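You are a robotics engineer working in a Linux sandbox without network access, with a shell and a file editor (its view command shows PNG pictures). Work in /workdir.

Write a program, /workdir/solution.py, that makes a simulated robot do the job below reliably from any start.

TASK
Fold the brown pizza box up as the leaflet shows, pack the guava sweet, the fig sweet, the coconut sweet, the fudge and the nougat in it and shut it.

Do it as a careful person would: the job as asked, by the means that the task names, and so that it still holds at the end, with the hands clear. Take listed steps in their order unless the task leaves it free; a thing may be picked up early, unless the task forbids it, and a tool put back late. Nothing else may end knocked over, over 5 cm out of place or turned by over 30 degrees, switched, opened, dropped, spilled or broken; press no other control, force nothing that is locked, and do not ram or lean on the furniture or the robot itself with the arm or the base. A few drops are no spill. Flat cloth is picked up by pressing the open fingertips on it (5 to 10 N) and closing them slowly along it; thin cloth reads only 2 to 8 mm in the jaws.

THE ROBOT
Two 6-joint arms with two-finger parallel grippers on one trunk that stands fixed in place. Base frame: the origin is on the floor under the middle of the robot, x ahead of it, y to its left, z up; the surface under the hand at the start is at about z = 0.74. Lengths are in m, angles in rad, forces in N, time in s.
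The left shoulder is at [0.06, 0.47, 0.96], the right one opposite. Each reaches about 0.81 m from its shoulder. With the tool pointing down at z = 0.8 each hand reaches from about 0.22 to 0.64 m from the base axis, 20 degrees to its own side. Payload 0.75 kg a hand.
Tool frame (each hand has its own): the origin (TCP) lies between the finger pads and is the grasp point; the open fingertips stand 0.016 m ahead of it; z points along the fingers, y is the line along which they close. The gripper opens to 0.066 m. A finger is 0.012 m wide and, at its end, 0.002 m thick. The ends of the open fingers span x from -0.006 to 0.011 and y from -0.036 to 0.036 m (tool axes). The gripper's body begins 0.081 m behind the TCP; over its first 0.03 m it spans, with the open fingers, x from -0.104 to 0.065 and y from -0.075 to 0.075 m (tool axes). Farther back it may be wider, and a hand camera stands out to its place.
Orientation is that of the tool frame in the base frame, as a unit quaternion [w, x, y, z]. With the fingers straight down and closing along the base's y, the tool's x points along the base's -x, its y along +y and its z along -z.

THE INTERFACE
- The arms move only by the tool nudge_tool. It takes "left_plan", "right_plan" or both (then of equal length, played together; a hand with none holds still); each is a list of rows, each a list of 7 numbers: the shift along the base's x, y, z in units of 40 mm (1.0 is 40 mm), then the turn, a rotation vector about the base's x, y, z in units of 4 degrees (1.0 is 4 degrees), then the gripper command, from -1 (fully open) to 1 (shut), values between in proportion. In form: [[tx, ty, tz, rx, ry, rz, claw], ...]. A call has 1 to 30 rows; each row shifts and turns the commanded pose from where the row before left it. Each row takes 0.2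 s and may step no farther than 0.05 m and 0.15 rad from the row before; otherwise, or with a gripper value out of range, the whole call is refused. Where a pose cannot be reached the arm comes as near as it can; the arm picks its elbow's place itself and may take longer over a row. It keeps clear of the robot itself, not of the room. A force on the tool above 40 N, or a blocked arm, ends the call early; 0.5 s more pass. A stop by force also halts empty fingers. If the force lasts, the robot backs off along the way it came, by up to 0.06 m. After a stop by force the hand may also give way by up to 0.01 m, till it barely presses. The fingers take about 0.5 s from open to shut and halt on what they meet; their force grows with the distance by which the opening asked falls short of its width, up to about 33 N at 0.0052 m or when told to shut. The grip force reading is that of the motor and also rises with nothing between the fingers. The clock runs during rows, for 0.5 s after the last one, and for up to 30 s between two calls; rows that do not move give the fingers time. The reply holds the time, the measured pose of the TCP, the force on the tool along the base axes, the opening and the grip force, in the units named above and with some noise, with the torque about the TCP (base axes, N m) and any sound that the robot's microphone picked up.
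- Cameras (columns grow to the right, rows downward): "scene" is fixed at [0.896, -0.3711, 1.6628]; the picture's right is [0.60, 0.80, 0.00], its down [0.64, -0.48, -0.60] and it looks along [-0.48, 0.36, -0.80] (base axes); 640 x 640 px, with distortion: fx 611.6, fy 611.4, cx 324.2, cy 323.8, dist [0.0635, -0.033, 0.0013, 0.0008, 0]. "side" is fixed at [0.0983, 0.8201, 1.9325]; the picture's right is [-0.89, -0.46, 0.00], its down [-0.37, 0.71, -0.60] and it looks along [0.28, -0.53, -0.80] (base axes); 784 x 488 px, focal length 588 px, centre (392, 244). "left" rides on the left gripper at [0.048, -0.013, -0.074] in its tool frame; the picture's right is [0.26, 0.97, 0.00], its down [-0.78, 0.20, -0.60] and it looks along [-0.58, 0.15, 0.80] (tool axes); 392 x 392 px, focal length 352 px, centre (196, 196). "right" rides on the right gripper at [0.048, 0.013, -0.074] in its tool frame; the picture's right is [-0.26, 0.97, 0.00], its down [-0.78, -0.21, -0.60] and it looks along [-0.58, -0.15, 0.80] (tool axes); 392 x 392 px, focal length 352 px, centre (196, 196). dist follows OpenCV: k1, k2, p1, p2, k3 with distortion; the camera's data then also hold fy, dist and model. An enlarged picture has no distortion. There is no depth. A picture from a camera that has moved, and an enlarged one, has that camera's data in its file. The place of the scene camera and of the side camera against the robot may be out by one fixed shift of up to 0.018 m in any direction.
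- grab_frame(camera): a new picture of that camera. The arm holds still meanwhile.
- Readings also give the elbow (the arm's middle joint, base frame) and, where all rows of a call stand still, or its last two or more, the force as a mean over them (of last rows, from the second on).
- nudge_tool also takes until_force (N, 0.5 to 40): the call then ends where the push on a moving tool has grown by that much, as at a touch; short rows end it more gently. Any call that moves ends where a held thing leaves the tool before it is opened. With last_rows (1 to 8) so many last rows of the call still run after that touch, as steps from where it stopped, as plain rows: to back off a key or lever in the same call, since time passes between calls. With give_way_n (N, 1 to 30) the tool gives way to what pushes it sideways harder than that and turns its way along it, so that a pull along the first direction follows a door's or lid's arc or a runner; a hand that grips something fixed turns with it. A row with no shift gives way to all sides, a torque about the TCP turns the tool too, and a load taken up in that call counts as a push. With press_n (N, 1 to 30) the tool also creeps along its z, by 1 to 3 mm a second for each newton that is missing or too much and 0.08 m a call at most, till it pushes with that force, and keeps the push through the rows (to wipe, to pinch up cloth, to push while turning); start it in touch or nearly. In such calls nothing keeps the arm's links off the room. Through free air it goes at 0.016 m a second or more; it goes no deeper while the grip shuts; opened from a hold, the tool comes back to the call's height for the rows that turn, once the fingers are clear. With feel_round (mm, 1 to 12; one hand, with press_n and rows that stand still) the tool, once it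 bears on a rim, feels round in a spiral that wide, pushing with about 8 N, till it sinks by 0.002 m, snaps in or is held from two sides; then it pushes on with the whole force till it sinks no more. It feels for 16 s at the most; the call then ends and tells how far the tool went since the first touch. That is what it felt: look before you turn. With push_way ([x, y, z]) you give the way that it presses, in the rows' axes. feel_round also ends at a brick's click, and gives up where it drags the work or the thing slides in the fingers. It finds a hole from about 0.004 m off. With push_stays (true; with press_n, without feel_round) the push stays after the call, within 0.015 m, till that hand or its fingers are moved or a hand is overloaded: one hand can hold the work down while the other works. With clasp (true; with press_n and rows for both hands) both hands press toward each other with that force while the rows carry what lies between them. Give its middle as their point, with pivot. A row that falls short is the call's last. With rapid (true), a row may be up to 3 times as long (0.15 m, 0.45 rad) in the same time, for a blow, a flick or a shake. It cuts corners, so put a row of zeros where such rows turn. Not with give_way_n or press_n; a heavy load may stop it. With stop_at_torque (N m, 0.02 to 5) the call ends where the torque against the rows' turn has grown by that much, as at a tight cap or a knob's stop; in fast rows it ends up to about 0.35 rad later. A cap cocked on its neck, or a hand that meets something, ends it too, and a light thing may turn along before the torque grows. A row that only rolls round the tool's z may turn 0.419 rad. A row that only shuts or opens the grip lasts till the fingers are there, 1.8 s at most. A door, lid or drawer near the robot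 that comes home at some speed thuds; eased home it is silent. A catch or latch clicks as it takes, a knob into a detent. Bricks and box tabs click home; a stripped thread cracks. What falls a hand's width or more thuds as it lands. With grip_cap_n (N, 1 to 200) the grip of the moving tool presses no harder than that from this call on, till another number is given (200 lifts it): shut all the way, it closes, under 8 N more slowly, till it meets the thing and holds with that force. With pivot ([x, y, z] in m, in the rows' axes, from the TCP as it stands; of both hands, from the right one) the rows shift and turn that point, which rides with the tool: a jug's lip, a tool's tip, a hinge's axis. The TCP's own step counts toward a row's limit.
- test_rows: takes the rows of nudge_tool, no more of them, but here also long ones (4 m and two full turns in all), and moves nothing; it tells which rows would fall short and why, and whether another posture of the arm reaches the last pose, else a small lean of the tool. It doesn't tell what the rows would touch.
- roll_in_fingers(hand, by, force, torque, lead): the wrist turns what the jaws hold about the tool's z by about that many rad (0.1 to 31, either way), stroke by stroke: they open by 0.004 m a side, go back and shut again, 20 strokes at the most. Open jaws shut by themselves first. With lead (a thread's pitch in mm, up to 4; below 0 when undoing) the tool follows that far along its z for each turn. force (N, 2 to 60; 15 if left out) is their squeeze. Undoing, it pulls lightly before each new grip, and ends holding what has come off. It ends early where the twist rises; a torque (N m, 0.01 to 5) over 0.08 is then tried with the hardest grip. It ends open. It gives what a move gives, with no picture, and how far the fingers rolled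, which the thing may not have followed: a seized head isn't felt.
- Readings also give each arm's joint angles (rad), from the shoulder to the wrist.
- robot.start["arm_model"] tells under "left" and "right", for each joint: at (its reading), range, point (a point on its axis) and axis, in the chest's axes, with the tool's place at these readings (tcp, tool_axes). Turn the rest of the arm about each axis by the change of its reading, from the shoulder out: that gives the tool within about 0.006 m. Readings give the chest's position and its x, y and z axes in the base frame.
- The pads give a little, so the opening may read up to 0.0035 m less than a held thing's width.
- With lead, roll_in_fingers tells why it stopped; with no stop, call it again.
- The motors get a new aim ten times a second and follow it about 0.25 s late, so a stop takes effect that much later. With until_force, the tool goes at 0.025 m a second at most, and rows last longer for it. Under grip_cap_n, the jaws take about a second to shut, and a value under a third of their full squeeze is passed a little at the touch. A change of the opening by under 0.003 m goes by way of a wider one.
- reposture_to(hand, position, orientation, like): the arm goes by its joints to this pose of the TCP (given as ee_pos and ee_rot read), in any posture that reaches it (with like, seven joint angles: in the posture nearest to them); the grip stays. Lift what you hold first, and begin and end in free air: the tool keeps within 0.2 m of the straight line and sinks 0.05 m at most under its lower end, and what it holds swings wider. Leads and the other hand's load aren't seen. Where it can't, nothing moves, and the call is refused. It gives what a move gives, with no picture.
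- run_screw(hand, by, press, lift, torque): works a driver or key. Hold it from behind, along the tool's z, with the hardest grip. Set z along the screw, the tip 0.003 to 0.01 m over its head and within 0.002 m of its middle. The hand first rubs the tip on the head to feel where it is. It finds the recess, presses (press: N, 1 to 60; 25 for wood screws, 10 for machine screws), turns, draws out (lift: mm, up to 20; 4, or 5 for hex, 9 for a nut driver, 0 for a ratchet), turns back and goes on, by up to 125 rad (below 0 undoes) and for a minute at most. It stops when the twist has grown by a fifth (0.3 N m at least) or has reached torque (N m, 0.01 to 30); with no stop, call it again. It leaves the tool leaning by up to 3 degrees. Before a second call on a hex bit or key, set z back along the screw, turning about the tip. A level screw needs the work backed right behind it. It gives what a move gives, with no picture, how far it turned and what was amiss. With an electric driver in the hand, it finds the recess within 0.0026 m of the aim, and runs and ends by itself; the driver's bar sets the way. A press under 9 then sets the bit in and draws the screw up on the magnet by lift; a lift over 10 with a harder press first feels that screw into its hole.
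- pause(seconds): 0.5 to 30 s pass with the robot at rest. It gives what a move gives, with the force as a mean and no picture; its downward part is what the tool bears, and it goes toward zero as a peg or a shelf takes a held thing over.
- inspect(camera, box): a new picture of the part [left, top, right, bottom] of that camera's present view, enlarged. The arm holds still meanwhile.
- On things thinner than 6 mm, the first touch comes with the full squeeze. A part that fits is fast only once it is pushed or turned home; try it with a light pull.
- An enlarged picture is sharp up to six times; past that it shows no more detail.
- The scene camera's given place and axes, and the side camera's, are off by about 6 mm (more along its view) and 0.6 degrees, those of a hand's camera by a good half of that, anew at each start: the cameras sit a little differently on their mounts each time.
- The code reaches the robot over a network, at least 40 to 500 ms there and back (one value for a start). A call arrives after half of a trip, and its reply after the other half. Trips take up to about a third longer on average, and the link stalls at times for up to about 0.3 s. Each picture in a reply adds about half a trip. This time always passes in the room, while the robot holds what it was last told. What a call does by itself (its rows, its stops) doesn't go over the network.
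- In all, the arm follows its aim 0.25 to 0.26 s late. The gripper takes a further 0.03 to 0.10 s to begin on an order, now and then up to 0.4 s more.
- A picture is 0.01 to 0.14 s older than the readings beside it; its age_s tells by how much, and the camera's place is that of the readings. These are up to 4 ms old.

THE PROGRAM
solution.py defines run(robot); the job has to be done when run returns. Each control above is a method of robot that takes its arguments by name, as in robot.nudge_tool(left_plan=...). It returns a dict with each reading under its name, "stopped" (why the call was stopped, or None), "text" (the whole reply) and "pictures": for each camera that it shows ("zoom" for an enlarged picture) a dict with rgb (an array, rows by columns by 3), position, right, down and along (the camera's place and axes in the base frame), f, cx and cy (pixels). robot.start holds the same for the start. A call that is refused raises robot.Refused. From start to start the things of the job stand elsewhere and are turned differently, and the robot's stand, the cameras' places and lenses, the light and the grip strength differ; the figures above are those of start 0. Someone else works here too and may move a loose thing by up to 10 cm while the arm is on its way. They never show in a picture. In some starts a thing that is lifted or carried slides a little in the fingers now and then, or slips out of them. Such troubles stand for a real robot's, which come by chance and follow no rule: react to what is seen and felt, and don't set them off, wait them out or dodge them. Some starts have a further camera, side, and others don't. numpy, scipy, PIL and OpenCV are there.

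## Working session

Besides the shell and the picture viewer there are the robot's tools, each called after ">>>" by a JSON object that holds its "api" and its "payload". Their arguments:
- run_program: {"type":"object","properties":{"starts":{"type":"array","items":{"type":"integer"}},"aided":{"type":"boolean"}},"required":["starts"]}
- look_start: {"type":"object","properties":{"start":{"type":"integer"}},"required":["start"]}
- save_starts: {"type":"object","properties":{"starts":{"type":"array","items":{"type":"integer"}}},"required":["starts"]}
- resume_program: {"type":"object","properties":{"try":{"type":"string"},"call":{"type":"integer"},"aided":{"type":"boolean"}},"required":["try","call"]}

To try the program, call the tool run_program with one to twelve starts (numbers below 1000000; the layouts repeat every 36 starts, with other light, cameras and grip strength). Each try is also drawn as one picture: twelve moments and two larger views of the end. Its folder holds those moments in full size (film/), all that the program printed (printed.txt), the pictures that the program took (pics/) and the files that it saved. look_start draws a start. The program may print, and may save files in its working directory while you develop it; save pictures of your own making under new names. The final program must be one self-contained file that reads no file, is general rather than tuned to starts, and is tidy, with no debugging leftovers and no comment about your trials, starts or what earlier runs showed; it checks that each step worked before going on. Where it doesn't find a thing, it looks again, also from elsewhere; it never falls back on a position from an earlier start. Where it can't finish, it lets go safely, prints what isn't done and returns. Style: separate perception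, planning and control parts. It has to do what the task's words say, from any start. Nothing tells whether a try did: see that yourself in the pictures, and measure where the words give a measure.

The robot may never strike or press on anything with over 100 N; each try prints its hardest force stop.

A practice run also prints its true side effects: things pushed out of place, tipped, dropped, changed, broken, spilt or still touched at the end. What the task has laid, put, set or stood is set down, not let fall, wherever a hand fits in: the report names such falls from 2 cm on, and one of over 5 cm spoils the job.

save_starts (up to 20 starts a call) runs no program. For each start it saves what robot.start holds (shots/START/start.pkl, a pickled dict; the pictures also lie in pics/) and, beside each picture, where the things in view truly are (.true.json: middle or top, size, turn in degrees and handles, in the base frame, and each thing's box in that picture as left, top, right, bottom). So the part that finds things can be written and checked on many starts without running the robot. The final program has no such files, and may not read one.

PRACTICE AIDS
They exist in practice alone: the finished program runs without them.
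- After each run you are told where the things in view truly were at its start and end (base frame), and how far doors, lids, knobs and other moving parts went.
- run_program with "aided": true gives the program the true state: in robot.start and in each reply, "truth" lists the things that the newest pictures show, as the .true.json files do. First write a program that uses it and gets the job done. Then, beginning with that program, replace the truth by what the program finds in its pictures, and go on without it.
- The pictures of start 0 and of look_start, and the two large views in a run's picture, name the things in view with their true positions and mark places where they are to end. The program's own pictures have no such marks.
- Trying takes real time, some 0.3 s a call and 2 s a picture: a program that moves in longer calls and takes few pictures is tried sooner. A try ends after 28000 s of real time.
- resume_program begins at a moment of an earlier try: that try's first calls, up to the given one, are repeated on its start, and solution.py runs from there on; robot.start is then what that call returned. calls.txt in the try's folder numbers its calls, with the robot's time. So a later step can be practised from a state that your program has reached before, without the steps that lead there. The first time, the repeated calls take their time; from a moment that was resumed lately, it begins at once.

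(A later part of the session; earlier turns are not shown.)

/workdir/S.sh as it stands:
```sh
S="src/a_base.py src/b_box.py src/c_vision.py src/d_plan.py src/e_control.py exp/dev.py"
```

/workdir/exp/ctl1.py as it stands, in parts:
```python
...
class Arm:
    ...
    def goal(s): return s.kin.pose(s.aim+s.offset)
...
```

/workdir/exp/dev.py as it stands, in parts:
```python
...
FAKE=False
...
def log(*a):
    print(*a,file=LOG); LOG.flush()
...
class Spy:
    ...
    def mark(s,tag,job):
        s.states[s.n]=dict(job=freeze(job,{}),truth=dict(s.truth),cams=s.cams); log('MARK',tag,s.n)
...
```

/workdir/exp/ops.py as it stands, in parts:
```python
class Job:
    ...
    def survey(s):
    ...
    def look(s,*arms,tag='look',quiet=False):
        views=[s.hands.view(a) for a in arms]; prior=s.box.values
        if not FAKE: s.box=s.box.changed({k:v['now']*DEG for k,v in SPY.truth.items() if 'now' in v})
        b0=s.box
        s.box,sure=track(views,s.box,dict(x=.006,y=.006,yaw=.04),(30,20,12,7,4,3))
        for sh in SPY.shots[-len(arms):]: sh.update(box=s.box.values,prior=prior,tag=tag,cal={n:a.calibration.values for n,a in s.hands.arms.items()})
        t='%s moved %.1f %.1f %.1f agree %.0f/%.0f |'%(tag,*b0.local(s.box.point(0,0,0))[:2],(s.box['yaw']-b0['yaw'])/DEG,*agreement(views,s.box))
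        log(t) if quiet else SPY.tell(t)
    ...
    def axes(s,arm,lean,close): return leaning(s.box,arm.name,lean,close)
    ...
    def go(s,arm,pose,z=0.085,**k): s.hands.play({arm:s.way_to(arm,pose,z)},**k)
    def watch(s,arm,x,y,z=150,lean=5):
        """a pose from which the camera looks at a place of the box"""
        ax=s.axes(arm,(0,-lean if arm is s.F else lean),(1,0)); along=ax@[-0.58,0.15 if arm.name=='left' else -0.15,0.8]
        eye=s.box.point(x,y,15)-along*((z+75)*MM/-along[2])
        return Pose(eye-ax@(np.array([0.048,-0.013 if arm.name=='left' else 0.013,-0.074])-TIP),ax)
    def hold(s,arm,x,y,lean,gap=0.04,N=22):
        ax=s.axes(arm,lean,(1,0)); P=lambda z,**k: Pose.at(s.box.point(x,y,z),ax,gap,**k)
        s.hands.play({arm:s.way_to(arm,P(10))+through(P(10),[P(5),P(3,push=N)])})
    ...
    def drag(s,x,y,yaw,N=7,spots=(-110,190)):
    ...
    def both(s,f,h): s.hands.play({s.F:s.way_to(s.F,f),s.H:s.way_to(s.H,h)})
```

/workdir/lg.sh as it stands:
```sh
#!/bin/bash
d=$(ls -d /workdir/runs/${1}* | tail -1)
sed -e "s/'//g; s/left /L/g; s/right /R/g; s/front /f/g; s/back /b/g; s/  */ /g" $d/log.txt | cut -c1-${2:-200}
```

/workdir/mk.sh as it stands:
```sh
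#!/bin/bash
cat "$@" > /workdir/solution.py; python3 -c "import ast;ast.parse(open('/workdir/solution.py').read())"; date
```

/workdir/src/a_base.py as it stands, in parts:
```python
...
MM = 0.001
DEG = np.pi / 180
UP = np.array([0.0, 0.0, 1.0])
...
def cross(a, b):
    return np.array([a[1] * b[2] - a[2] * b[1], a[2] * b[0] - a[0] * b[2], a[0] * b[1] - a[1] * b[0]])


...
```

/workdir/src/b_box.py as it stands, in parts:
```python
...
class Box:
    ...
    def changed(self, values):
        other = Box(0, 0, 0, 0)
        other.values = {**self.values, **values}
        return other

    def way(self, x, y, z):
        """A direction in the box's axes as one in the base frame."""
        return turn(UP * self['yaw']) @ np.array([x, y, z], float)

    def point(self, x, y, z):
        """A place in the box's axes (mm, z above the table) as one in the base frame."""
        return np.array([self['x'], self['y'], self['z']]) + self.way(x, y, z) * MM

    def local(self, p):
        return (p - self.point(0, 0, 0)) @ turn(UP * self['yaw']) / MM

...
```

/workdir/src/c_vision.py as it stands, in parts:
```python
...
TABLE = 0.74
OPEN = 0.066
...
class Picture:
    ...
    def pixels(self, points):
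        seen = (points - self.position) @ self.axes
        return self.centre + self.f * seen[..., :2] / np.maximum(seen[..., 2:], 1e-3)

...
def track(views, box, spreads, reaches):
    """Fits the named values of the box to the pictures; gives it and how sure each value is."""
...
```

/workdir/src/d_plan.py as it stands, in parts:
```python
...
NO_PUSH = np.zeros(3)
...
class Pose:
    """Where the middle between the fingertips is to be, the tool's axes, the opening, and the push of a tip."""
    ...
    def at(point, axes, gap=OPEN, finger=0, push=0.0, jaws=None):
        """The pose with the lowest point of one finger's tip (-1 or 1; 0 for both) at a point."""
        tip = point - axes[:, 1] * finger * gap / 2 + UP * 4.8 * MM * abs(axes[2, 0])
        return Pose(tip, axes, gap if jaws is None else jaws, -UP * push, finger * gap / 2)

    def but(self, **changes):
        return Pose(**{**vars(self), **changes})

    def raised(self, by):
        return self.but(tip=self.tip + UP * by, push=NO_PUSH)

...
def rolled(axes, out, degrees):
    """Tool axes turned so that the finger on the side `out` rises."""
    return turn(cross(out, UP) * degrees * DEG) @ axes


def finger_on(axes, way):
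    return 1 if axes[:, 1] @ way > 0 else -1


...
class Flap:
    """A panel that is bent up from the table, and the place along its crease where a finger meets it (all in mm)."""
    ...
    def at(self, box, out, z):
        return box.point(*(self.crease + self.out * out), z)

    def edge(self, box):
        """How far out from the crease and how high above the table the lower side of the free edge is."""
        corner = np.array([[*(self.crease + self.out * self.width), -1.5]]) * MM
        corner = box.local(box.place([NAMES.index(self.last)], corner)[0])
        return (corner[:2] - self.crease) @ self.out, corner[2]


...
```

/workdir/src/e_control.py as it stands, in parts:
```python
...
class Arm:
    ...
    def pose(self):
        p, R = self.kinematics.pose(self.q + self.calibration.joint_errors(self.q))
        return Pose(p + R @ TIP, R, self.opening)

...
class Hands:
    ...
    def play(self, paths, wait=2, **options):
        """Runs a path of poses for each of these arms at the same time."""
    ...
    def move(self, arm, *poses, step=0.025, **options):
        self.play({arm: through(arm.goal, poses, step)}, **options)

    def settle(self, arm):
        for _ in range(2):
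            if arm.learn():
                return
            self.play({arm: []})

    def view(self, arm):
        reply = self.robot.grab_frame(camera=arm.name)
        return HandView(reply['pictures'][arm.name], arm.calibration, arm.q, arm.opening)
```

```bash
cd /workdir; cat > exp/e11.py <<'E'
def snap(j,arm,flap,tag):
    p=arm.pose(); o=j.box.way(*flap.out,0); k=finger_on(p.axes,o)
    v=j.hands.view(arm); b,_=track([v],j.box.changed({flap.name:SPY.truth[flap.name]['now']*DEG}),dict(x=.006,y=.006,yaw=.04),(12,7,4,3))
    t=[b.local(p.tip+p.axes[:,1]*s*p.gap/2) for s in(k,-k)]; u=[(x[:2]-flap.crease)@flap.out for x in t]
    Rb=np.stack([o,cross(UP,o),UP],1)
    log('%-9s out %5.1f z %4.1f in %5.1f z %4.1f gap %4.1f grip %4.1f ang %4.1f box %s F %s tq %4.1f'%(tag,u[0]-flap.width,t[0][2],u[1],t[1][2],arm.opening*1000,arm.grip,SPY.truth[flap.name]['now'],(b.point(0,0,0)-j.box.point(0,0,0))@Rb[:,:2]*1000,arm.force@Rb,np.array(SPY.r[arm.name+'_ft_torque'])@cross(o,UP)))
    uv=v.pixels((p.tip+p.axes[:,1]*k*p.gap/2)[None])[0].astype(int); im=np.pad(np.clip(v.rgb,0,255).astype(np.uint8),((60,60),(60,60),(0,0)))[uv[1]+15:uv[1]+105,uv[0]+15:uv[0]+105]
    im=cv2.resize(im,(225,225),interpolation=cv2.INTER_CUBIC); cv2.putText(im,tag,(2,12),0,0.45,(255,255,0)); STRIP.append(im)
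STRIP=[]
def one_hand(j,arm,flap,inside,r0,N=20,cap=12):
    h=j.hands; o=j.box.way(*flap.out,0); ax=j.axes(arm,(0,-5 if arm is j.F else 5),flap.out); log('ONE',flap.name,r0,N,cap)
    def P(z,r,gap=OPEN,push=0.0,jaws=None): return Pose.at(flap.at(j.box,-inside,z),rolled(ax,o,r),gap,-finger_on(ax,o),push,jaws)
    j.go(arm,P(10,r0)); h.settle(arm); j.look(arm,tag='  pre',quiet=True); span=(inside+flap.edge(j.box)[0])*MM
    h.move(arm,P(6,r0),P(2,r0,push=N),wait=0); snap(j,arm,flap,'press')
    h.play({arm:[P(2,r0,span+0.002,N,0)]*2},grip_cap_n=cap,wait=0); snap(j,arm,flap,'squeeze'); g=arm.opening
    for r in (-1,1,4,8,14,22):
        h.play({arm:[P(2,r,g-0.004*(r/30)**2,N,0)]},wait=0); snap(j,arm,flap,'roll %d'%r)
    last=arm.goal; g=min(OPEN,arm.opening+0.005)
    h.play({arm:[last.but(push=last.push/2),last.raised(0.003).but(gap=g),last.raised(0.02).but(gap=g)]},wait=0)
def two_hands(j,arm,other,flap,spot,hlean,lean,cap,down=12,P_=8):
    h=j.hands; o=j.box.way(*flap.out,0); ax=rolled(j.axes(arm,lean,flap.out),o,-5); j.hold(other,*spot,hlean,N=24); log('TWO',flap.name,cap)
    def P(u,z,push=NO_PUSH,gap=OPEN,jaws=None): return Pose.at(flap.at(j.box,u,z),ax,gap,finger_on(ax,o),0,jaws).but(push=push)
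    w=flap.width; j.go(arm,P(w+3,7)); h.settle(arm); j.look(arm,tag='  pre',quiet=True)
    h.move(arm,P(w+3,3),P(w+3,-1,-UP*down),wait=0); snap(j,arm,flap,'press')
    h.play({arm:[P(w+3,-1,-UP*down-o*P_/2,jaws=0),P(w+3,-1,-UP*down-o*P_,jaws=0)]},grip_cap_n=cap,wait=0); snap(j,arm,flap,'squeeze'); g=arm.opening
    for z,d in((-1,down/2),(-1,0),(1,0),(4,0),(9,0),(16,0)):
        h.play({arm:[P(w,z,-o*P_-UP*d,g,0)]},wait=0); snap(j,arm,flap,'z %d'%z)
    last=arm.goal; h.play({arm:[last.but(gap=OPEN,push=last.push/2),last.but(gap=OPEN,push=NO_PUSH),last.raised(0.02).but(gap=OPEN)]},wait=0)
def main(robot):
    global JOB
    JOB=j=Job(robot); h=j.hands; j.survey(); F,H=j.F,j.H
    j.drag(0.395,0.07,np.pi); robot.mark('dragged',j)
    def done(arm): h.move(arm,arm.goal.raised(0.04).but(gap=OPEN),grip_cap_n=200); j.both(j.watch(F,0,-60),j.watch(H,0,230)); j.look(F,H,tag='RESULT')
    try:
        one_hand(j,F,Flap('left side',-30),10,-2.7); done(F)
        one_hand(j,H,Flap('left lid wing',262),18,-2.0); done(H)
        two_hands(j,H,F,Flap('lid flap',0),(0,200),(14,-30),(0,5),8); done(H)
    finally:
        while len(STRIP)%8: STRIP.append(STRIP[0]*0)
        cv2.imwrite('strip.png',np.vstack([np.hstack(STRIP[i:i+8]) for i in range(0,len(STRIP),8)])[...,::-1])
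    if not FAKE:
        p=Pose([0.235,0.1,TABLE+0.06],j.axes(F,(0,0),(1,0))); j.go(F,p)
        for z in(-0.05,0.05):
            h.move(F,F.goal.raised(z),step=0.01); log(robot.r['text'][:300].split('time:')[0],'|',robot.r['text'][-300:],F.pose().tip*1000,F.goal.tip*1000)
E
sed -i "s/ang %4.1f box/ang %4.1f box/; s/SPY.truth\[flap.name\]\['now'\]/SPY.truth.get(flap.name,{'now':0})['now']/g" exp/e11.py; . ./S.sh; ./mk.sh $S exp/ops.py exp/e11.py; python3 fake.py 27 2>&1 | tail
```

```text
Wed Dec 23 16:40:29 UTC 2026
after drag                   SING/JUMP left [ 66.  98.  71.  10. 144. -92.]
                             NEAR 34 {'left reach': 20}
time 116.69999999999996 calls 103
```

>>> {"api": "run_program", "payload": {"starts": [27,4], "aided": true}}

```text
start 27: the program crashed; ended at 96 s after 82 calls; force stops 0; side effects: none; picture: runs/018_start27/film.png
truly, at the start (base frame, m): brown pizza box middle [0.424, 0.071, 0.741], turned -168.0 degrees; guava sweet middle [0.403, 0.412, 0.753], turned -15.0 degrees; brown pizza box inside top [0.424, 0.069, 0.743], turned -168.0 degrees; fig sweet middle [0.555, 0.354, 0.754], turned -85.0 degrees; coconut sweet middle [0.682, 0.355, 0.751], turned -150.0 degrees; fudge middle [0.47, -0.369, 0.752], turned -141.0 degrees; nougat middle [0.661, -0.326, 0.752], turned -27.0 degrees; brown pizza box right lid wing middle [0.37, -0.185, 0.741], turned to 0.0 degrees (shut 90.0, open 0.0); brown pizza box lid middle [0.472, -0.16, 0.741], turned to 0.0 degrees (shut 90.0, open 0.0); brown pizza box right back ear middle [0.336, -0.071, 0.741], turned to 0.0 degrees (shut 90.0, open 0.0); brown pizza box back wall middle [0.449, -0.047, 0.741], turned to -0.0 degrees (shut 90.0, open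 0.0); brown pizza box lid flap middle [0.495, -0.269, 0.741], turned to 0.0 degrees (shut 90.0, open 0.0); brown pizza box left lid wing middle [0.577, -0.142, 0.741], turned to 0.0 degrees (shut 90.0, open 0.0); brown pizza box left back ear middle [0.562, -0.023, 0.741], turned to 0.0 degrees (shut 90.0, open 0.0); brown pizza box right side middle [0.311, 0.047, 0.741], turned to 0.0 degrees (shut 90.0, open 0.0); brown pizza box left side middle [0.537, 0.095, 0.741], turned to 0.0 degrees (shut 90.0, open 0.0)
truly, at the end (base frame, m): brown pizza box middle [0.416, 0.069, 0.742], turned -173.0 degrees; guava sweet middle [0.403, 0.412, 0.753], turned -15.0 degrees; brown pizza box inside top [0.416, 0.067, 0.743], turned -173.0 degrees; fig sweet middle [0.555, 0.354, 0.754], turned -85.0 degrees; coconut sweet middle [0.682, 0.355, 0.751], turned -150.0 degrees; fudge middle [0.47, -0.369, 0.752], turned -141.0 degrees; nougat middle [0.661, -0.326, 0.752], turned -27.0 degrees; brown pizza box inner wall middle [0.394, 0.242, 0.742], turned to -0.0 degrees (shut 90.0, open 0.0); brown pizza box lid flap middle [0.46, -0.276, 0.742], turned to 0.2 degrees (shut 90.0, open 0.0); brown pizza box wall top middle [0.398, 0.216, 0.742], turned to 0.1 degrees (shut 90.0, open 0.0); brown pizza box front wall middle [0.401, 0.188, 0.742], turned to 0.0 degrees (shut 90.0, open 0.0); brown pizza box right front ear middle [0.286, 0.176, 0.742], turned to 0.1 degrees (shut 90.0, open 0.0); brown pizza box lid middle [0.446, -0.166, 0.741], turned to 0.0 degrees (shut 90.0, open 0.0); brown pizza box right lid wing middle [0.341, -0.182, 0.742], turned to 0.3 degrees (shut 90.0, open 0.0); brown pizza box left front ear middle [0.515, 0.205, 0.743], turned to 0.0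 degrees (shut 90.0, open 0.0); brown pizza box left lid wing middle [0.551, -0.156, 0.742], turned to 0.5 degrees (shut 90.0, open 0.0)
truly, parts that move: brown pizza box right lid wing turns from 90 (shut) to 0 (open) degrees: 0 at the start, 0 to 0.3 on the way, 0.3 at the end; brown pizza box lid turns from 90 (shut) to 0 (open) degrees: 0 at the start, 0 to 0.1 on the way, 0 at the end; brown pizza box right back ear turns from 90 (shut) to 0 (open) degrees: 0 at the start, 0 to 0 on the way, 0 at the end; brown pizza box back wall turns from 90 (shut) to 0 (open) degrees: -0 at the start, -0.1 to -0 on the way, -0 at the end; brown pizza box lid flap turns from 90 (shut) to 0 (open) degrees: 0 at the start, 0 to 0.2 on the way, 0.2 at the end; brown pizza box left lid wing turns from 90 (shut) to 0 (open) degrees: 0 at the start, 0 to 9.3 on the way, 0.5 at the end; brown pizza box left back ear turns from 90 (shut) to 0 (open) degrees: 0 at the start, 0 to 0 on the way, 0 at the end; brown pizza box right side turns from 90 (shut) to 0 (open) degrees: 0 at the start, 0 to 0 on the way, 0 at the end
Traceback (most recent call last):
  File "solution.py", line 921, in run
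    try: main(SPY)
         ~~~~^^^^^
  File "solution.py", line 1041, in main
    two_hands(j,H,F,Flap('lid flap',0),(0,200),(14,-30),(0,5),8); done(H)
    ~~~~~~~~~^^^^^^^^^^^^^^^^^^^^^^^^^^^^^^^^^^^^^^^^^^^^^^^^^^^
  File "solution.py", line 1025, in two_hands
    h=j.hands; o=j.box.way(*flap.out,0); ax=rolled(j.axes(arm,lean,flap.out),o,-5); j.hold(other,*spot,hlean,N=24); log('TWO',flap.name,cap)
                                                                                    ~~~~~~^^^^^^^^^^^^^^^^^^^^^^^^
  File "solution.py", line 967, in hold
    s.hands.play({arm:s.way_to(arm,P(10))+through(P(10),[P(5),P(3,push=N)])})
    ~~~~~~~~~~~~^^^^^^^^^^^^^^^^^^^^^^^^^^^^^^^^^^^^^^^^^^^^^^^^^^^^^^^^^^^^^
  File "solution.py", line 841, in play
    raise Setback('out of reach')
<run_path>.Setback: out of reach

start 4: the program ran to its end; ended at 138 s after 111 calls; force stops 0; side effects: none; picture: runs/018_start4/film.png
truly, at the start (base frame, m): brown pizza box middle [0.436, 0.158, 0.741], turned 157.0 degrees; guava sweet middle [0.529, 0.48, 0.753], turned 157.0 degrees; brown pizza box inside top [0.435, 0.156, 0.743], turned 157.0 degrees; fig sweet middle [0.327, 0.514, 0.754], turned -31.0 degrees; coconut sweet middle [0.658, 0.344, 0.751], turned -115.0 degrees; fudge middle [0.543, -0.277, 0.752], turned -166.0 degrees; nougat middle [0.645, -0.154, 0.752], turned -66.0 degrees; brown pizza box right lid wing middle [0.245, -0.022, 0.741], turned to 0.0 degrees (shut 90.0, open 0.0); brown pizza box lid middle [0.344, -0.06, 0.741], turned to 0.0 degrees (shut 90.0, open 0.0); brown pizza box right back ear middle [0.283, 0.092, 0.741], turned to 0.0 degrees (shut 90.0, open 0.0); brown pizza box lid flap middle [0.301, -0.162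, 0.741], turned to 0.0 degrees (shut 90.0, open 0.0); brown pizza box back wall middle [0.389, 0.047, 0.741], turned to -0.0 degrees (shut 90.0, open 0.0); brown pizza box left lid wing middle [0.44, -0.104, 0.741], turned to 0.0 degrees (shut 90.0, open 0.0); brown pizza box right front ear middle [0.377, 0.316, 0.741], turned to -0.0 degrees (shut 90.0, open 0.0); brown pizza box right side middle [0.33, 0.203, 0.741], turned to 0.0 degrees (shut 90.0, open 0.0); brown pizza box left back ear middle [0.496, 0.002, 0.741], turned to 0.0 degrees (shut 90.0, open 0.0)
truly, at the end (base frame, m): brown pizza box middle [0.427, 0.081, 0.742], turned 175.0 degrees; guava sweet middle [0.529, 0.48, 0.753], turned 157.0 degrees; brown pizza box inside top [0.427, 0.079, 0.743], turned 175.0 degrees; fig sweet middle [0.327, 0.514, 0.754], turned -31.0 degrees; coconut sweet middle [0.658, 0.344, 0.751], turned -115.0 degrees; fudge middle [0.543, -0.277, 0.752], turned -166.0 degrees; nougat middle [0.645, -0.154, 0.752], turned -66.0 degrees; brown pizza box right side middle [0.312, 0.09, 0.742], turned to 0.0 degrees (shut 90.0, open 0.0); brown pizza box right front ear middle [0.322, 0.212, 0.742], turned to 0.0 degrees (shut 90.0, open 0.0); brown pizza box right back ear middle [0.302, -0.03, 0.742], turned to 0.3 degrees (shut 90.0, open 0.0); brown pizza box lid flap middle [0.4, -0.265, 0.742], turned to 0.8 degrees (shut 90.0, open 0.0); brown pizza box lid middle [0.408, -0.155, 0.741], turned to 0.0 degrees (shut 90.0, open 0.0); brown pizza box right lid wing middle [0.303, -0.15, 0.742], turned to 0.4 degrees (shut 90.0, open 0.0); brown pizza box front wall middle [0.437, 0.201, 0.741], turned to 0.0 degrees (shut 90.0, open 0.0); brown pizza box back wall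 middle [0.418, -0.04, 0.742], turned to -0.0 degrees (shut 90.0, open 0.0); brown pizza box wall top middle [0.439, 0.228, 0.742], turned to 0.2 degrees (shut 90.0, open 0.0)
truly, parts that move: brown pizza box right lid wing turns from 90 (shut) to 0 (open) degrees: 0 at the start, 0 to 0.4 on the way, 0.4 at the end; brown pizza box lid turns from 90 (shut) to 0 (open) degrees: 0 at the start, -0.1 to 0.1 on the way, 0 at the end; brown pizza box right back ear turns from 90 (shut) to 0 (open) degrees: 0 at the start, 0 to 0.3 on the way, 0.3 at the end; brown pizza box lid flap turns from 90 (shut) to 0 (open) degrees: 0 at the start, 0 to 13.7 on the way, 0.8 at the end; brown pizza box back wall turns from 90 (shut) to 0 (open) degrees: -0 at the start, -0.2 to 0.1 on the way, -0 at the end; brown pizza box left lid wing turns from 90 (shut) to 0 (open) degrees: 0 at the start, 0 to 5.5 on the way, 0.6 at the end; brown pizza box right front ear turns from 90 (shut) to 0 (open) degrees: -0 at the start, -0 to 0.1 on the way, 0 at the end; brown pizza box right side turns from 90 (shut) to 0 (open) degrees: 0 at the start, 0 to 0.1 on the way, 0 at the end
```

```bash
cd /workdir && ./lg.sh 018_start4 260 | tail -60; cat S.sh mk.sh; wc -l src/*.py exp/*.py
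```

```text
TEXT #2 taken
coarse 0.43457261466144304 0.15765136389962103 156.0 1.6054829359054565
CALIBRATED 438.2 153.5 739.8 156.5 agree 2039/2498 #27 t34 [436. 158. 741.] 157.0 {} F [-3.3 1.1 -1.7] [-1.2 -0.4 -1.7] gap 66.0 66.0
[0.2 0.5 0.3 0.4 0.4 0.6 0.2 0.4 0.4 0.2 0.3 0.9 0.4 0.7 0.4 0.4 0.3 0.7]
after drag moved -9.9 -10.8 -5.6 agree 384/515 | #33 t54 [403. 86. 742.] 175.0 {} F [ 1.4 -0.5 -0.4] [1. 0.9 0.4] gap 66.0 66.0
MARK dragged 33
ONE Lside -2.7 20 12
 pre moved 0.4 -1.5 -0.1 agree 75/85 |
press out 6.9 z -1.1 in -9.6 z 1.8 gap 64.8 grip 0.0 ang 0.2 box [0.1 0.5] F [ 4.6 -1.7 30.1] tq -0.1
squeeze out -0.4 z -1.1 in -9.1 z 1.6 gap 57.0 grip 10.9 ang 0.3 box [1.5 0.3] F [11.5 -7. 16.9] tq -0.7
roll -1 out -0.8 z 0.7 in -9.2 z 1.6 gap 56.7 grip 11.1 ang 2.5 box [1.4 0.6] F [13.4 -7.3 15.7] tq -0.7
roll 1 out -0.8 z 2.8 in -9.2 z 1.6 gap 56.7 grip 10.5 ang 5.0 box [1. 1.] F [14.8 -7.3 14.4] tq -0.7
roll 4 out -0.9 z 5.5 in -8.9 z 1.8 gap 56.4 grip 10.8 ang 8.3 box [0.9 0.8] F [12.3 -7.2 16.4] tq -0.7
roll 8 out -2.1 z 9.9 in -9.4 z 2.0 gap 56.1 grip 12.2 ang 13.2 box [1. 0.8] F [13. -8.2 15.5] tq -0.7
roll 14 out -18.0 z 10.7 in -7.4 z 2.0 gap 38.7 grip 0.0 ang 0.1 box [1.4 1.9] F [ 1.9 -2.7 18.8] tq -0.5
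roll 22 out -43.0 z 2.2 in 5.2 z 2.2 gap 0.0 grip 4.9 ang 0.2 box [0. 0.] F [ 0.1 -4. 8.9] tq -0.2
RESULT moved -13.7 -0.7 -1.1 agree 439/545 | #58 t77 [417. 86. 741.] 174.0 {} F [ 1.3 -1.6 0.2] [-1. -0.2 -2. ] gap 65.7 66.0
ONE Llid wing -2.0 20 12
 pre moved -1.7 1.8 -0.2 agree 85/92 |
press out 7.1 z -2.5 in -19.1 z 0.0 gap 66.0 grip 0.0 ang 0.4 box [ 0.7 -1. ] F [-1.6 -0.5 29.1] tq -0.9
squeeze out 0.5 z -1.8 in -19.2 z 0.3 gap 59.5 grip 10.8 ang 1.1 box [ 0.4 -0.6] F [ 5.7 4.6 16.1] tq -0.7
roll -1 out 0.5 z -0.5 in -19.0 z 0.2 gap 59.2 grip 11.4 ang 2.9 box [ 0.7 -0.3] F [ 6. 4.8 15.8] tq -0.7
roll 1 out 0.4 z 1.0 in -19.1 z 0.1 gap 59.2 grip 10.9 ang 5.5 box [ 0.6 -0.1] F [ 6. 4.6 15.6] tq -0.7
roll 4 out -2.9 z 3.9 in -18.5 z 0.2 gap 55.5 grip 0.0 ang 0.6 box [ 0.5 -0.8] F [ 4.1 3.3 16.9] tq -0.6
roll 8 out -28.5 z 3.9 in -19.2 z -0.0 gap 30.7 grip 1.2 ang 0.6 box [ 4.5 -1.6] F [-4.2 1.3 17.3] tq -0.3
roll 14 out -36.7 z 1.2 in -1.5 z 0.1 gap 4.7 grip 1.0 ang 0.6 box [ 0. -0.3] F [-0.3 3.9 9.1] tq -0.2
roll 22 out -38.6 z 0.1 in 1.1 z 0.1 gap 0.0 grip 14.0 ang 0.6 box [0. 0.] F [6.5 7.7 6.4] tq 0.0
RESULT moved -8.9 2.2 2.0 agree 438/551 | #82 t98 [427. 81. 742.] 175.0 {} F [-0.1 0.4 -0.9] [ 0.7 0.9 -0.2] gap 65.7 66.0
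TWO lid flap 8
 pre moved 0.9 -1.3 0.2 agree 40/59 |
press out 3.2 z -3.1 in -22.1 z 8.1 gap 66.0 grip 0.0 ang 0.4 box [-0.4 -0.6] F [ 3.7 -3.9 15.5] tq 0.6
squeeze out 1.2 z -2.7 in -17.4 z 7.3 gap 59.2 grip 4.6 ang 0.4 box [-0.7 -0.5] F [14.5 -3.8 17.6] tq 0.8
z -1 out -0.4 z -2.8 in -16.5 z 6.8 gap 56.7 grip 6.1 ang 0.3 box [-0.5 -0.2] F [13.9 -2.8 12. ] tq 0.6
z -1 out -0.2 z -2.8 in -16.5 z 7.1 gap 57.0 grip 6.8 ang 0.3 box [-0.8 -0.8] F [15.4 -3.9 8.6] tq 0.7
z 1 out -0.2 z -1.0 in -16.3 z 8.9 gap 56.7 grip 5.7 ang 3.1 box [-0.5 -0.4] F [10.5 1.5 -6.5] tq 0.2
z 4 out -0.6 z 2.2 in -16.4 z 11.9 gap 56.4 grip 5.4 ang 7.3 box [-0.4 -0. ] F [ 9.7 0.9 -6.5] tq 0.1
z 9 out -1.4 z 6.5 in -16.0 z 15.9 gap 55.2 grip 5.1 ang 13.7 box [-0.5 -0.5] F [10.4 1.5 -6.5] tq 0.2
z 16 out -23.9 z 22.9 in -19.2 z 29.8 gap 35.7 grip 0.1 ang 0.8 box [-0.3 1.4] F [-0.4 0.8 -3.5] tq -0.1
RESULT moved -1.0 1.6 -0.1 agree 433/549 | #108 t130 [427. 81. 742.] 175.0 {} F [ 3.2 -1.3 -0.7] [-2.1 -1.5 -1.7] gap 65.7 66.0
TEXT #110 Lhand out of reach, approached as far as the arm can: row 4 (row 4: the arm would meet the robots body; short by 0.006 m and 0.0 rad)
 | 066
right_finger_force: 0.1
right_joint angles: [0.483, 0.051, 0.0, 2.019, 0.148, 1.011, -1.023]
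right_elbow: [0.1261, -0.4349, 1.2569]
Ljoints allow a turn about the tools z of: [0.0, -0.175]
chest position: [0.0001, -0.0, 0.9601]
chest axes: [[1.0, 0.0, 0.0], [0.0, 1.0, 0.0], [0.0, 0.0, 1.0]] [236.4 100.8 770.4] [235. 100. 750.]
 | 6
right_finger_force: 0.0
right_joint angles: [0.483, 0.052, 0.0, 2.018, 0.148, 1.011, -1.023]
right_elbow: [0.1261, -0.4349, 1.2569]
Ljoints allow a turn about the tools z of: [2.443, -3.491]
chest position: [0.0001, -0.0, 0.9601]
chest axes: [[1.0, 0.0, 0.0], [0.0, 1.0, 0.0], [0.0, 0.0, 1.0]] [233.8 106. 810.9] [235. 100. 800.]
S="src/a_base.py src/b_box.py src/c_vision.py src/d_plan.py src/e_control.py exp/dev.py"
#!/bin/bash
cat "$@" > /workdir/solution.py; python3 -c "import ast;ast.parse(open('/workdir/solution.py').read())"; date
   94 src/a_base.py
  126 src/b_box.py
  285 src/c_vision.py
  219 src/d_plan.py
  134 src/e_control.py
   92 exp/ctl0.py
  124 exp/ctl1.py
   64 exp/dev.py
   37 exp/e1.py
   44 exp/e10.py
   44 exp/e11.py
   51 exp/e2.py
   43 exp/e3.py
   34 exp/e4.py
   43 exp/e5.py
   10 exp/e6.py
   18 exp/e7.py
   17 exp/e8.py
   28 exp/e9.py
   82 exp/ops.py
 1589 total
```

View /workdir/runs/018_start4/strip.png

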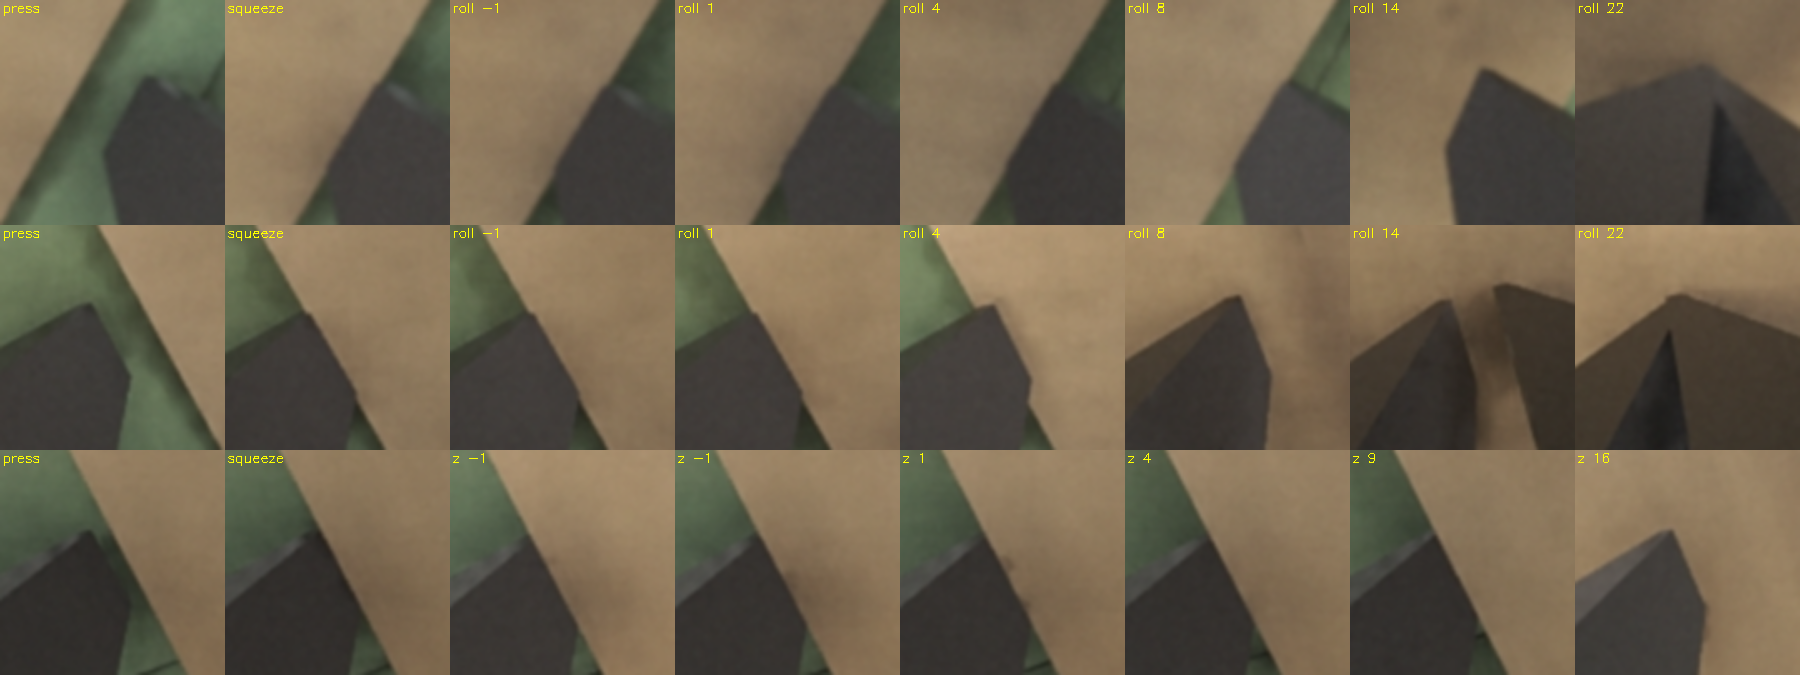

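```bash
cd /workdir && cat src/a_base.py src/b_box.py
```

```text
import numpy as np
import cv2
from scipy import ndimage
from scipy.spatial.transform import Rotation

MM = 0.001
DEG = np.pi / 180
UP = np.array([0.0, 0.0, 1.0])


def unit(v):
    v = np.asarray(v, float)
    return v / np.linalg.norm(v)


def turn(w):
    """Rotation matrix of a rotation vector."""
    return cv2.Rodrigues(np.asarray(w, float).reshape(3))[0]


def turn_of(R):
    """Rotation vector of a rotation matrix."""
    return Rotation.from_matrix(R).as_rotvec()


def cross(a, b):
    return np.array([a[1] * b[2] - a[2] * b[1], a[2] * b[0] - a[0] * b[2], a[0] * b[1] - a[1] * b[0]])


def tool_frame(z, y):
    """Tool axes with the fingers along z, closing as nearly along y as they can."""
    z = unit(z)
    y = unit(np.asarray(y, float) - z * (z @ np.asarray(y, float)))
    return np.stack([cross(y, z), y, z], 1)


def from_quat(q):
    return Rotation.from_quat([q[1], q[2], q[3], q[0]]).as_matrix()


def to_quat(R):
    x, y, z, w = Rotation.from_matrix(R).as_quat()
    return [float(w), float(x), float(y), float(z)]


JOINTS = [0, 1, 3, 4, 5, 6]


class Kinematics:
    """The six moving joints of one arm."""

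    def __init__(self, model, chest):
        self.at = np.array(model['at'], float)[JOINTS]
        self.limits = np.array(model['range'], float)[JOINTS]
        self.points = np.array(model['point'], float)[JOINTS] + chest
        axes = np.array(model['axis'], float)[JOINTS]
        self.axes = axes / np.linalg.norm(axes, axis=1)[:, None]
        self.tcp = np.array(model['tcp'], float) + chest
        self.tool = Rotation.from_matrix(np.array(model['tool_axes'], float).T).as_matrix()

    def chain(self, q):
        """TCP, tool axes, and a point and the direction of each joint axis."""
        R, t = np.eye(3), np.zeros(3)
        points, axes = np.empty((6, 3)), np.empty((6, 3))
        for i in range(6):
            points[i], axes[i] = R @ self.points[i] + t, R @ self.axes[i]
            R = R @ turn(self.axes[i] * (q[i] - self.at[i]))
            t = points[i] - R @ self.points[i]
        return R @ self.tcp + t, R @ self.tool, points, axes

    def pose(self, q):
        return self.chain(q)[:2]

    def solve(self, p, R, q):
        """Joint angles near q for a pose, and by how much they miss it."""
        q = np.array(q, float)
        for _ in range(40):
            p0, R0, points, axes = self.chain(q)
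            error = np.r_[p - p0, 0.2 * turn_of(R @ R0.T)]
            if error @ error < 1e-11:
                break
            J = np.r_[np.cross(axes, p0 - points).T, 0.2 * axes.T]
            step = np.linalg.solve(J.T @ J + 2e-6 * np.eye(6), J.T @ error)
            q += step * min(1.0, 0.4 / np.abs(step).max())
            q = np.clip(q, self.limits[:, 0], self.limits[:, 1])
        return q, float(np.linalg.norm(error))

    def weight_torques(self, q):
        """Torques of the arm's own weight about its joints, roughly."""
        p, R, points, axes = self.chain(q)
        masses = ((1, 0.8, (points[1] + points[2]) / 2), (2, 1.0, (points[2] + points[4]) / 2),
                  (5, 1.0, 0.45 * points[4] + 0.55 * p))
        return np.array([sum(-9.8 * m * cross(c - points[j], UP) @ axes[j] for last, m, c in masses if last >= j)
                         for j in range(6)])


# ---------------------------------------------------------------- the box

CARD = 3 * MM
SIDES = {'left': -1, 'right': 1}


def mirrored(half):
    return half + [(-x, y) for x, y in reversed(half)]


def cut_blank():
    """The panels of the flat blank in mm: parent, a point of the crease, the way out from it, outline.

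    The origin is the middle of the floor, y points to the lid."""
    panels = {
        'floor': (None, (0, 0), (0, 0), mirrored([(91.5, -96.5), (91.5, 96.5)])),
        'front wall': ('floor', (0, -96.5), (0, -1), mirrored([(91.5, -96.5), (93, -98), (93, -144.5)])),
        'wall top': ('front wall', (0, -144.5), (0, -1), mirrored([(89.5, -144.5), (89.1, -151.5)])),
        'inner wall': ('wall top', (0, -151.5), (0, -1), mirrored(
            [(89.1, -151.5), (86.5, -196.5), (69, -196.5), (67, -199.5), (34, -199.5), (32, -196.5)])),
        'back wall': ('floor', (0, 96.5), (0, 1), mirrored([(91.5, 96.5), (91.5, 144.5)])),
        'lid': ('back wall', (0, 144.5), (0, 1), mirrored([(87.5, 144.5), (87.5, 327.5)])),
        'lid flap': ('lid', (0, 327.5), (0, 1), mirrored([(81, 327.5), (70, 367)])),
    }
    for name, s in SIDES.items():
        def on_side(outline):
            return [(s * x, y) for x, y in outline]
        wall = name + ' side'
        panels[wall] = ('floor', (s * 91.5, 0), (s, 0), on_side([(91.5, -93), (139.5, -93), (139.5, 93), (91.5, 93)]))
        panels[name + ' front ear'] = (wall, (s * 116, -93), (0, -1), on_side(
            [(94.6, -93), (94.6, -152.3), (127.7, -152.3), (137.8, -132), (137.8, -93)]))
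        panels[name + ' back ear'] = (wall, (s * 116, 93), (0, 1), on_side(
            [(94.6, 93), (94.6, 147.5), (127.5, 147.5), (137.7, 128.5), (137.7, 93)]))
        panels[name + ' lid wing'] = ('lid', (s * 87.5, 240), (s, 0), on_side(
            [(87.5, 149.2), (96, 150.7), (103.8, 156.3), (111.7, 165.3), (119.5, 177.3), (127.2, 193.5), (127.2, 303.8),
             (87.5, 320)]))
    return panels


PANELS = cut_blank()
NAMES = list(PANELS)
SLOTS = [[(s * 32.3, -91.6), (s * 68.5, -91.6), (s * 68.5, -87.4), (s * 32.3, -87.4)] for s in (-1, 1)]


class Sheet:
    """Which panel lies where on the flat blank, and points along its cut edges."""

    CORNER, CELL = np.array([-0.16, -0.22]), 0.4 * MM

    def __init__(self):
        self.map = np.full((1520, 800), 255, np.uint8)
        shapes = [(i, PANELS[name][3], i) for i, name in enumerate(NAMES)] + [(0, slot, 255) for slot in SLOTS]
        for _, outline, label in shapes:
            cells = (np.array(outline) * MM - self.CORNER) / self.CELL
            cv2.fillPoly(self.map, [np.round(cells * 16).astype(np.int32)], label, shift=4)
        rows = []
        for i, outline, _ in shapes:
            corners = np.array(outline) * MM
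            for a, b in zip(corners, np.roll(corners, -1, 0)):
                count = int(np.linalg.norm(b - a) / 0.004)
                along = unit(b - a)
                for point in a + np.outer((np.arange(count) + 0.5) / max(count, 1), b - a):
                    for out in (np.array([along[1], -along[0]]), np.array([-along[1], along[0]])):
                        if self.panel_at(point - out * MM) == i and self.panel_at(point + out * MM) == 255:
                            rows.append([i, *point, 0, *out, 0])
        rows = np.array(rows)
        self.owner, self.points, self.outward = rows[:, 0].astype(int), rows[:, 1:4], rows[:, 4:7]

    def panel_at(self, xy):
        cell = np.clip(np.nan_to_num((xy - self.CORNER) / self.CELL + 0.5), 0, (799, 1519)).astype(int)
        return self.map[cell[..., 1], cell[..., 0]]


SHEET = Sheet()


class Box:
    """Where the box lies and how far each crease is bent."""

    def __init__(self, x, y, z, yaw):
        self.values = dict(x=x, y=y, z=z, yaw=yaw, **dict.fromkeys(NAMES[1:], 0.0))

    def __getitem__(self, name):
        return self.values[name]

    def changed(self, values):
        other = Box(0, 0, 0, 0)
        other.values = {**self.values, **values}
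        return other

    def way(self, x, y, z):
        """A direction in the box's axes as one in the base frame."""
        return turn(UP * self['yaw']) @ np.array([x, y, z], float)

    def point(self, x, y, z):
        """A place in the box's axes (mm, z above the table) as one in the base frame."""
        return np.array([self['x'], self['y'], self['z']]) + self.way(x, y, z) * MM

    def local(self, p):
        return (p - self.point(0, 0, 0)) @ turn(UP * self['yaw']) / MM

    def frames(self):
        """For each panel the turn and shift that take its place on the flat blank to the base frame."""
        frames = {'floor': (turn(UP * self['yaw']), self.point(0, 0, 0) + UP * CARD / 2)}
        for name in NAMES[1:]:
            parent, crease, out, _ = PANELS[name]
            R, t = frames[parent]
            bend = turn(np.array([out[1], -out[0], 0]) * self[name])
            crease = np.array([*crease, 0]) * MM
            frames[name] = (R @ bend, t + R @ (crease - bend @ crease))
        return np.array([f[0] for f in frames.values()]), np.array([f[1] for f in frames.values()])

    def place(self, owner, points):
        R, t = self.frames()
        return np.einsum('nij,nj->ni', R[owner], points) + t[owner]

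    def hits(self, eye, targets):
        """For each panel and target: where the ray from the eye meets the panel (1 is at the target), or inf."""
        R, t = self.frames()
        start = np.einsum('pij,pi->pj', R, eye - t)
        ways = (targets - eye) @ R
        reach = -start[:, 2:] / np.where(np.abs(ways[..., 2]) < 1e-9, 1e-9, ways[..., 2])
        met = SHEET.panel_at(start[:, None, :2] + reach[..., None] * ways[..., :2]) == np.arange(len(NAMES))[:, None]
        return np.where(met & (reach > 0), reach, np.inf)
```

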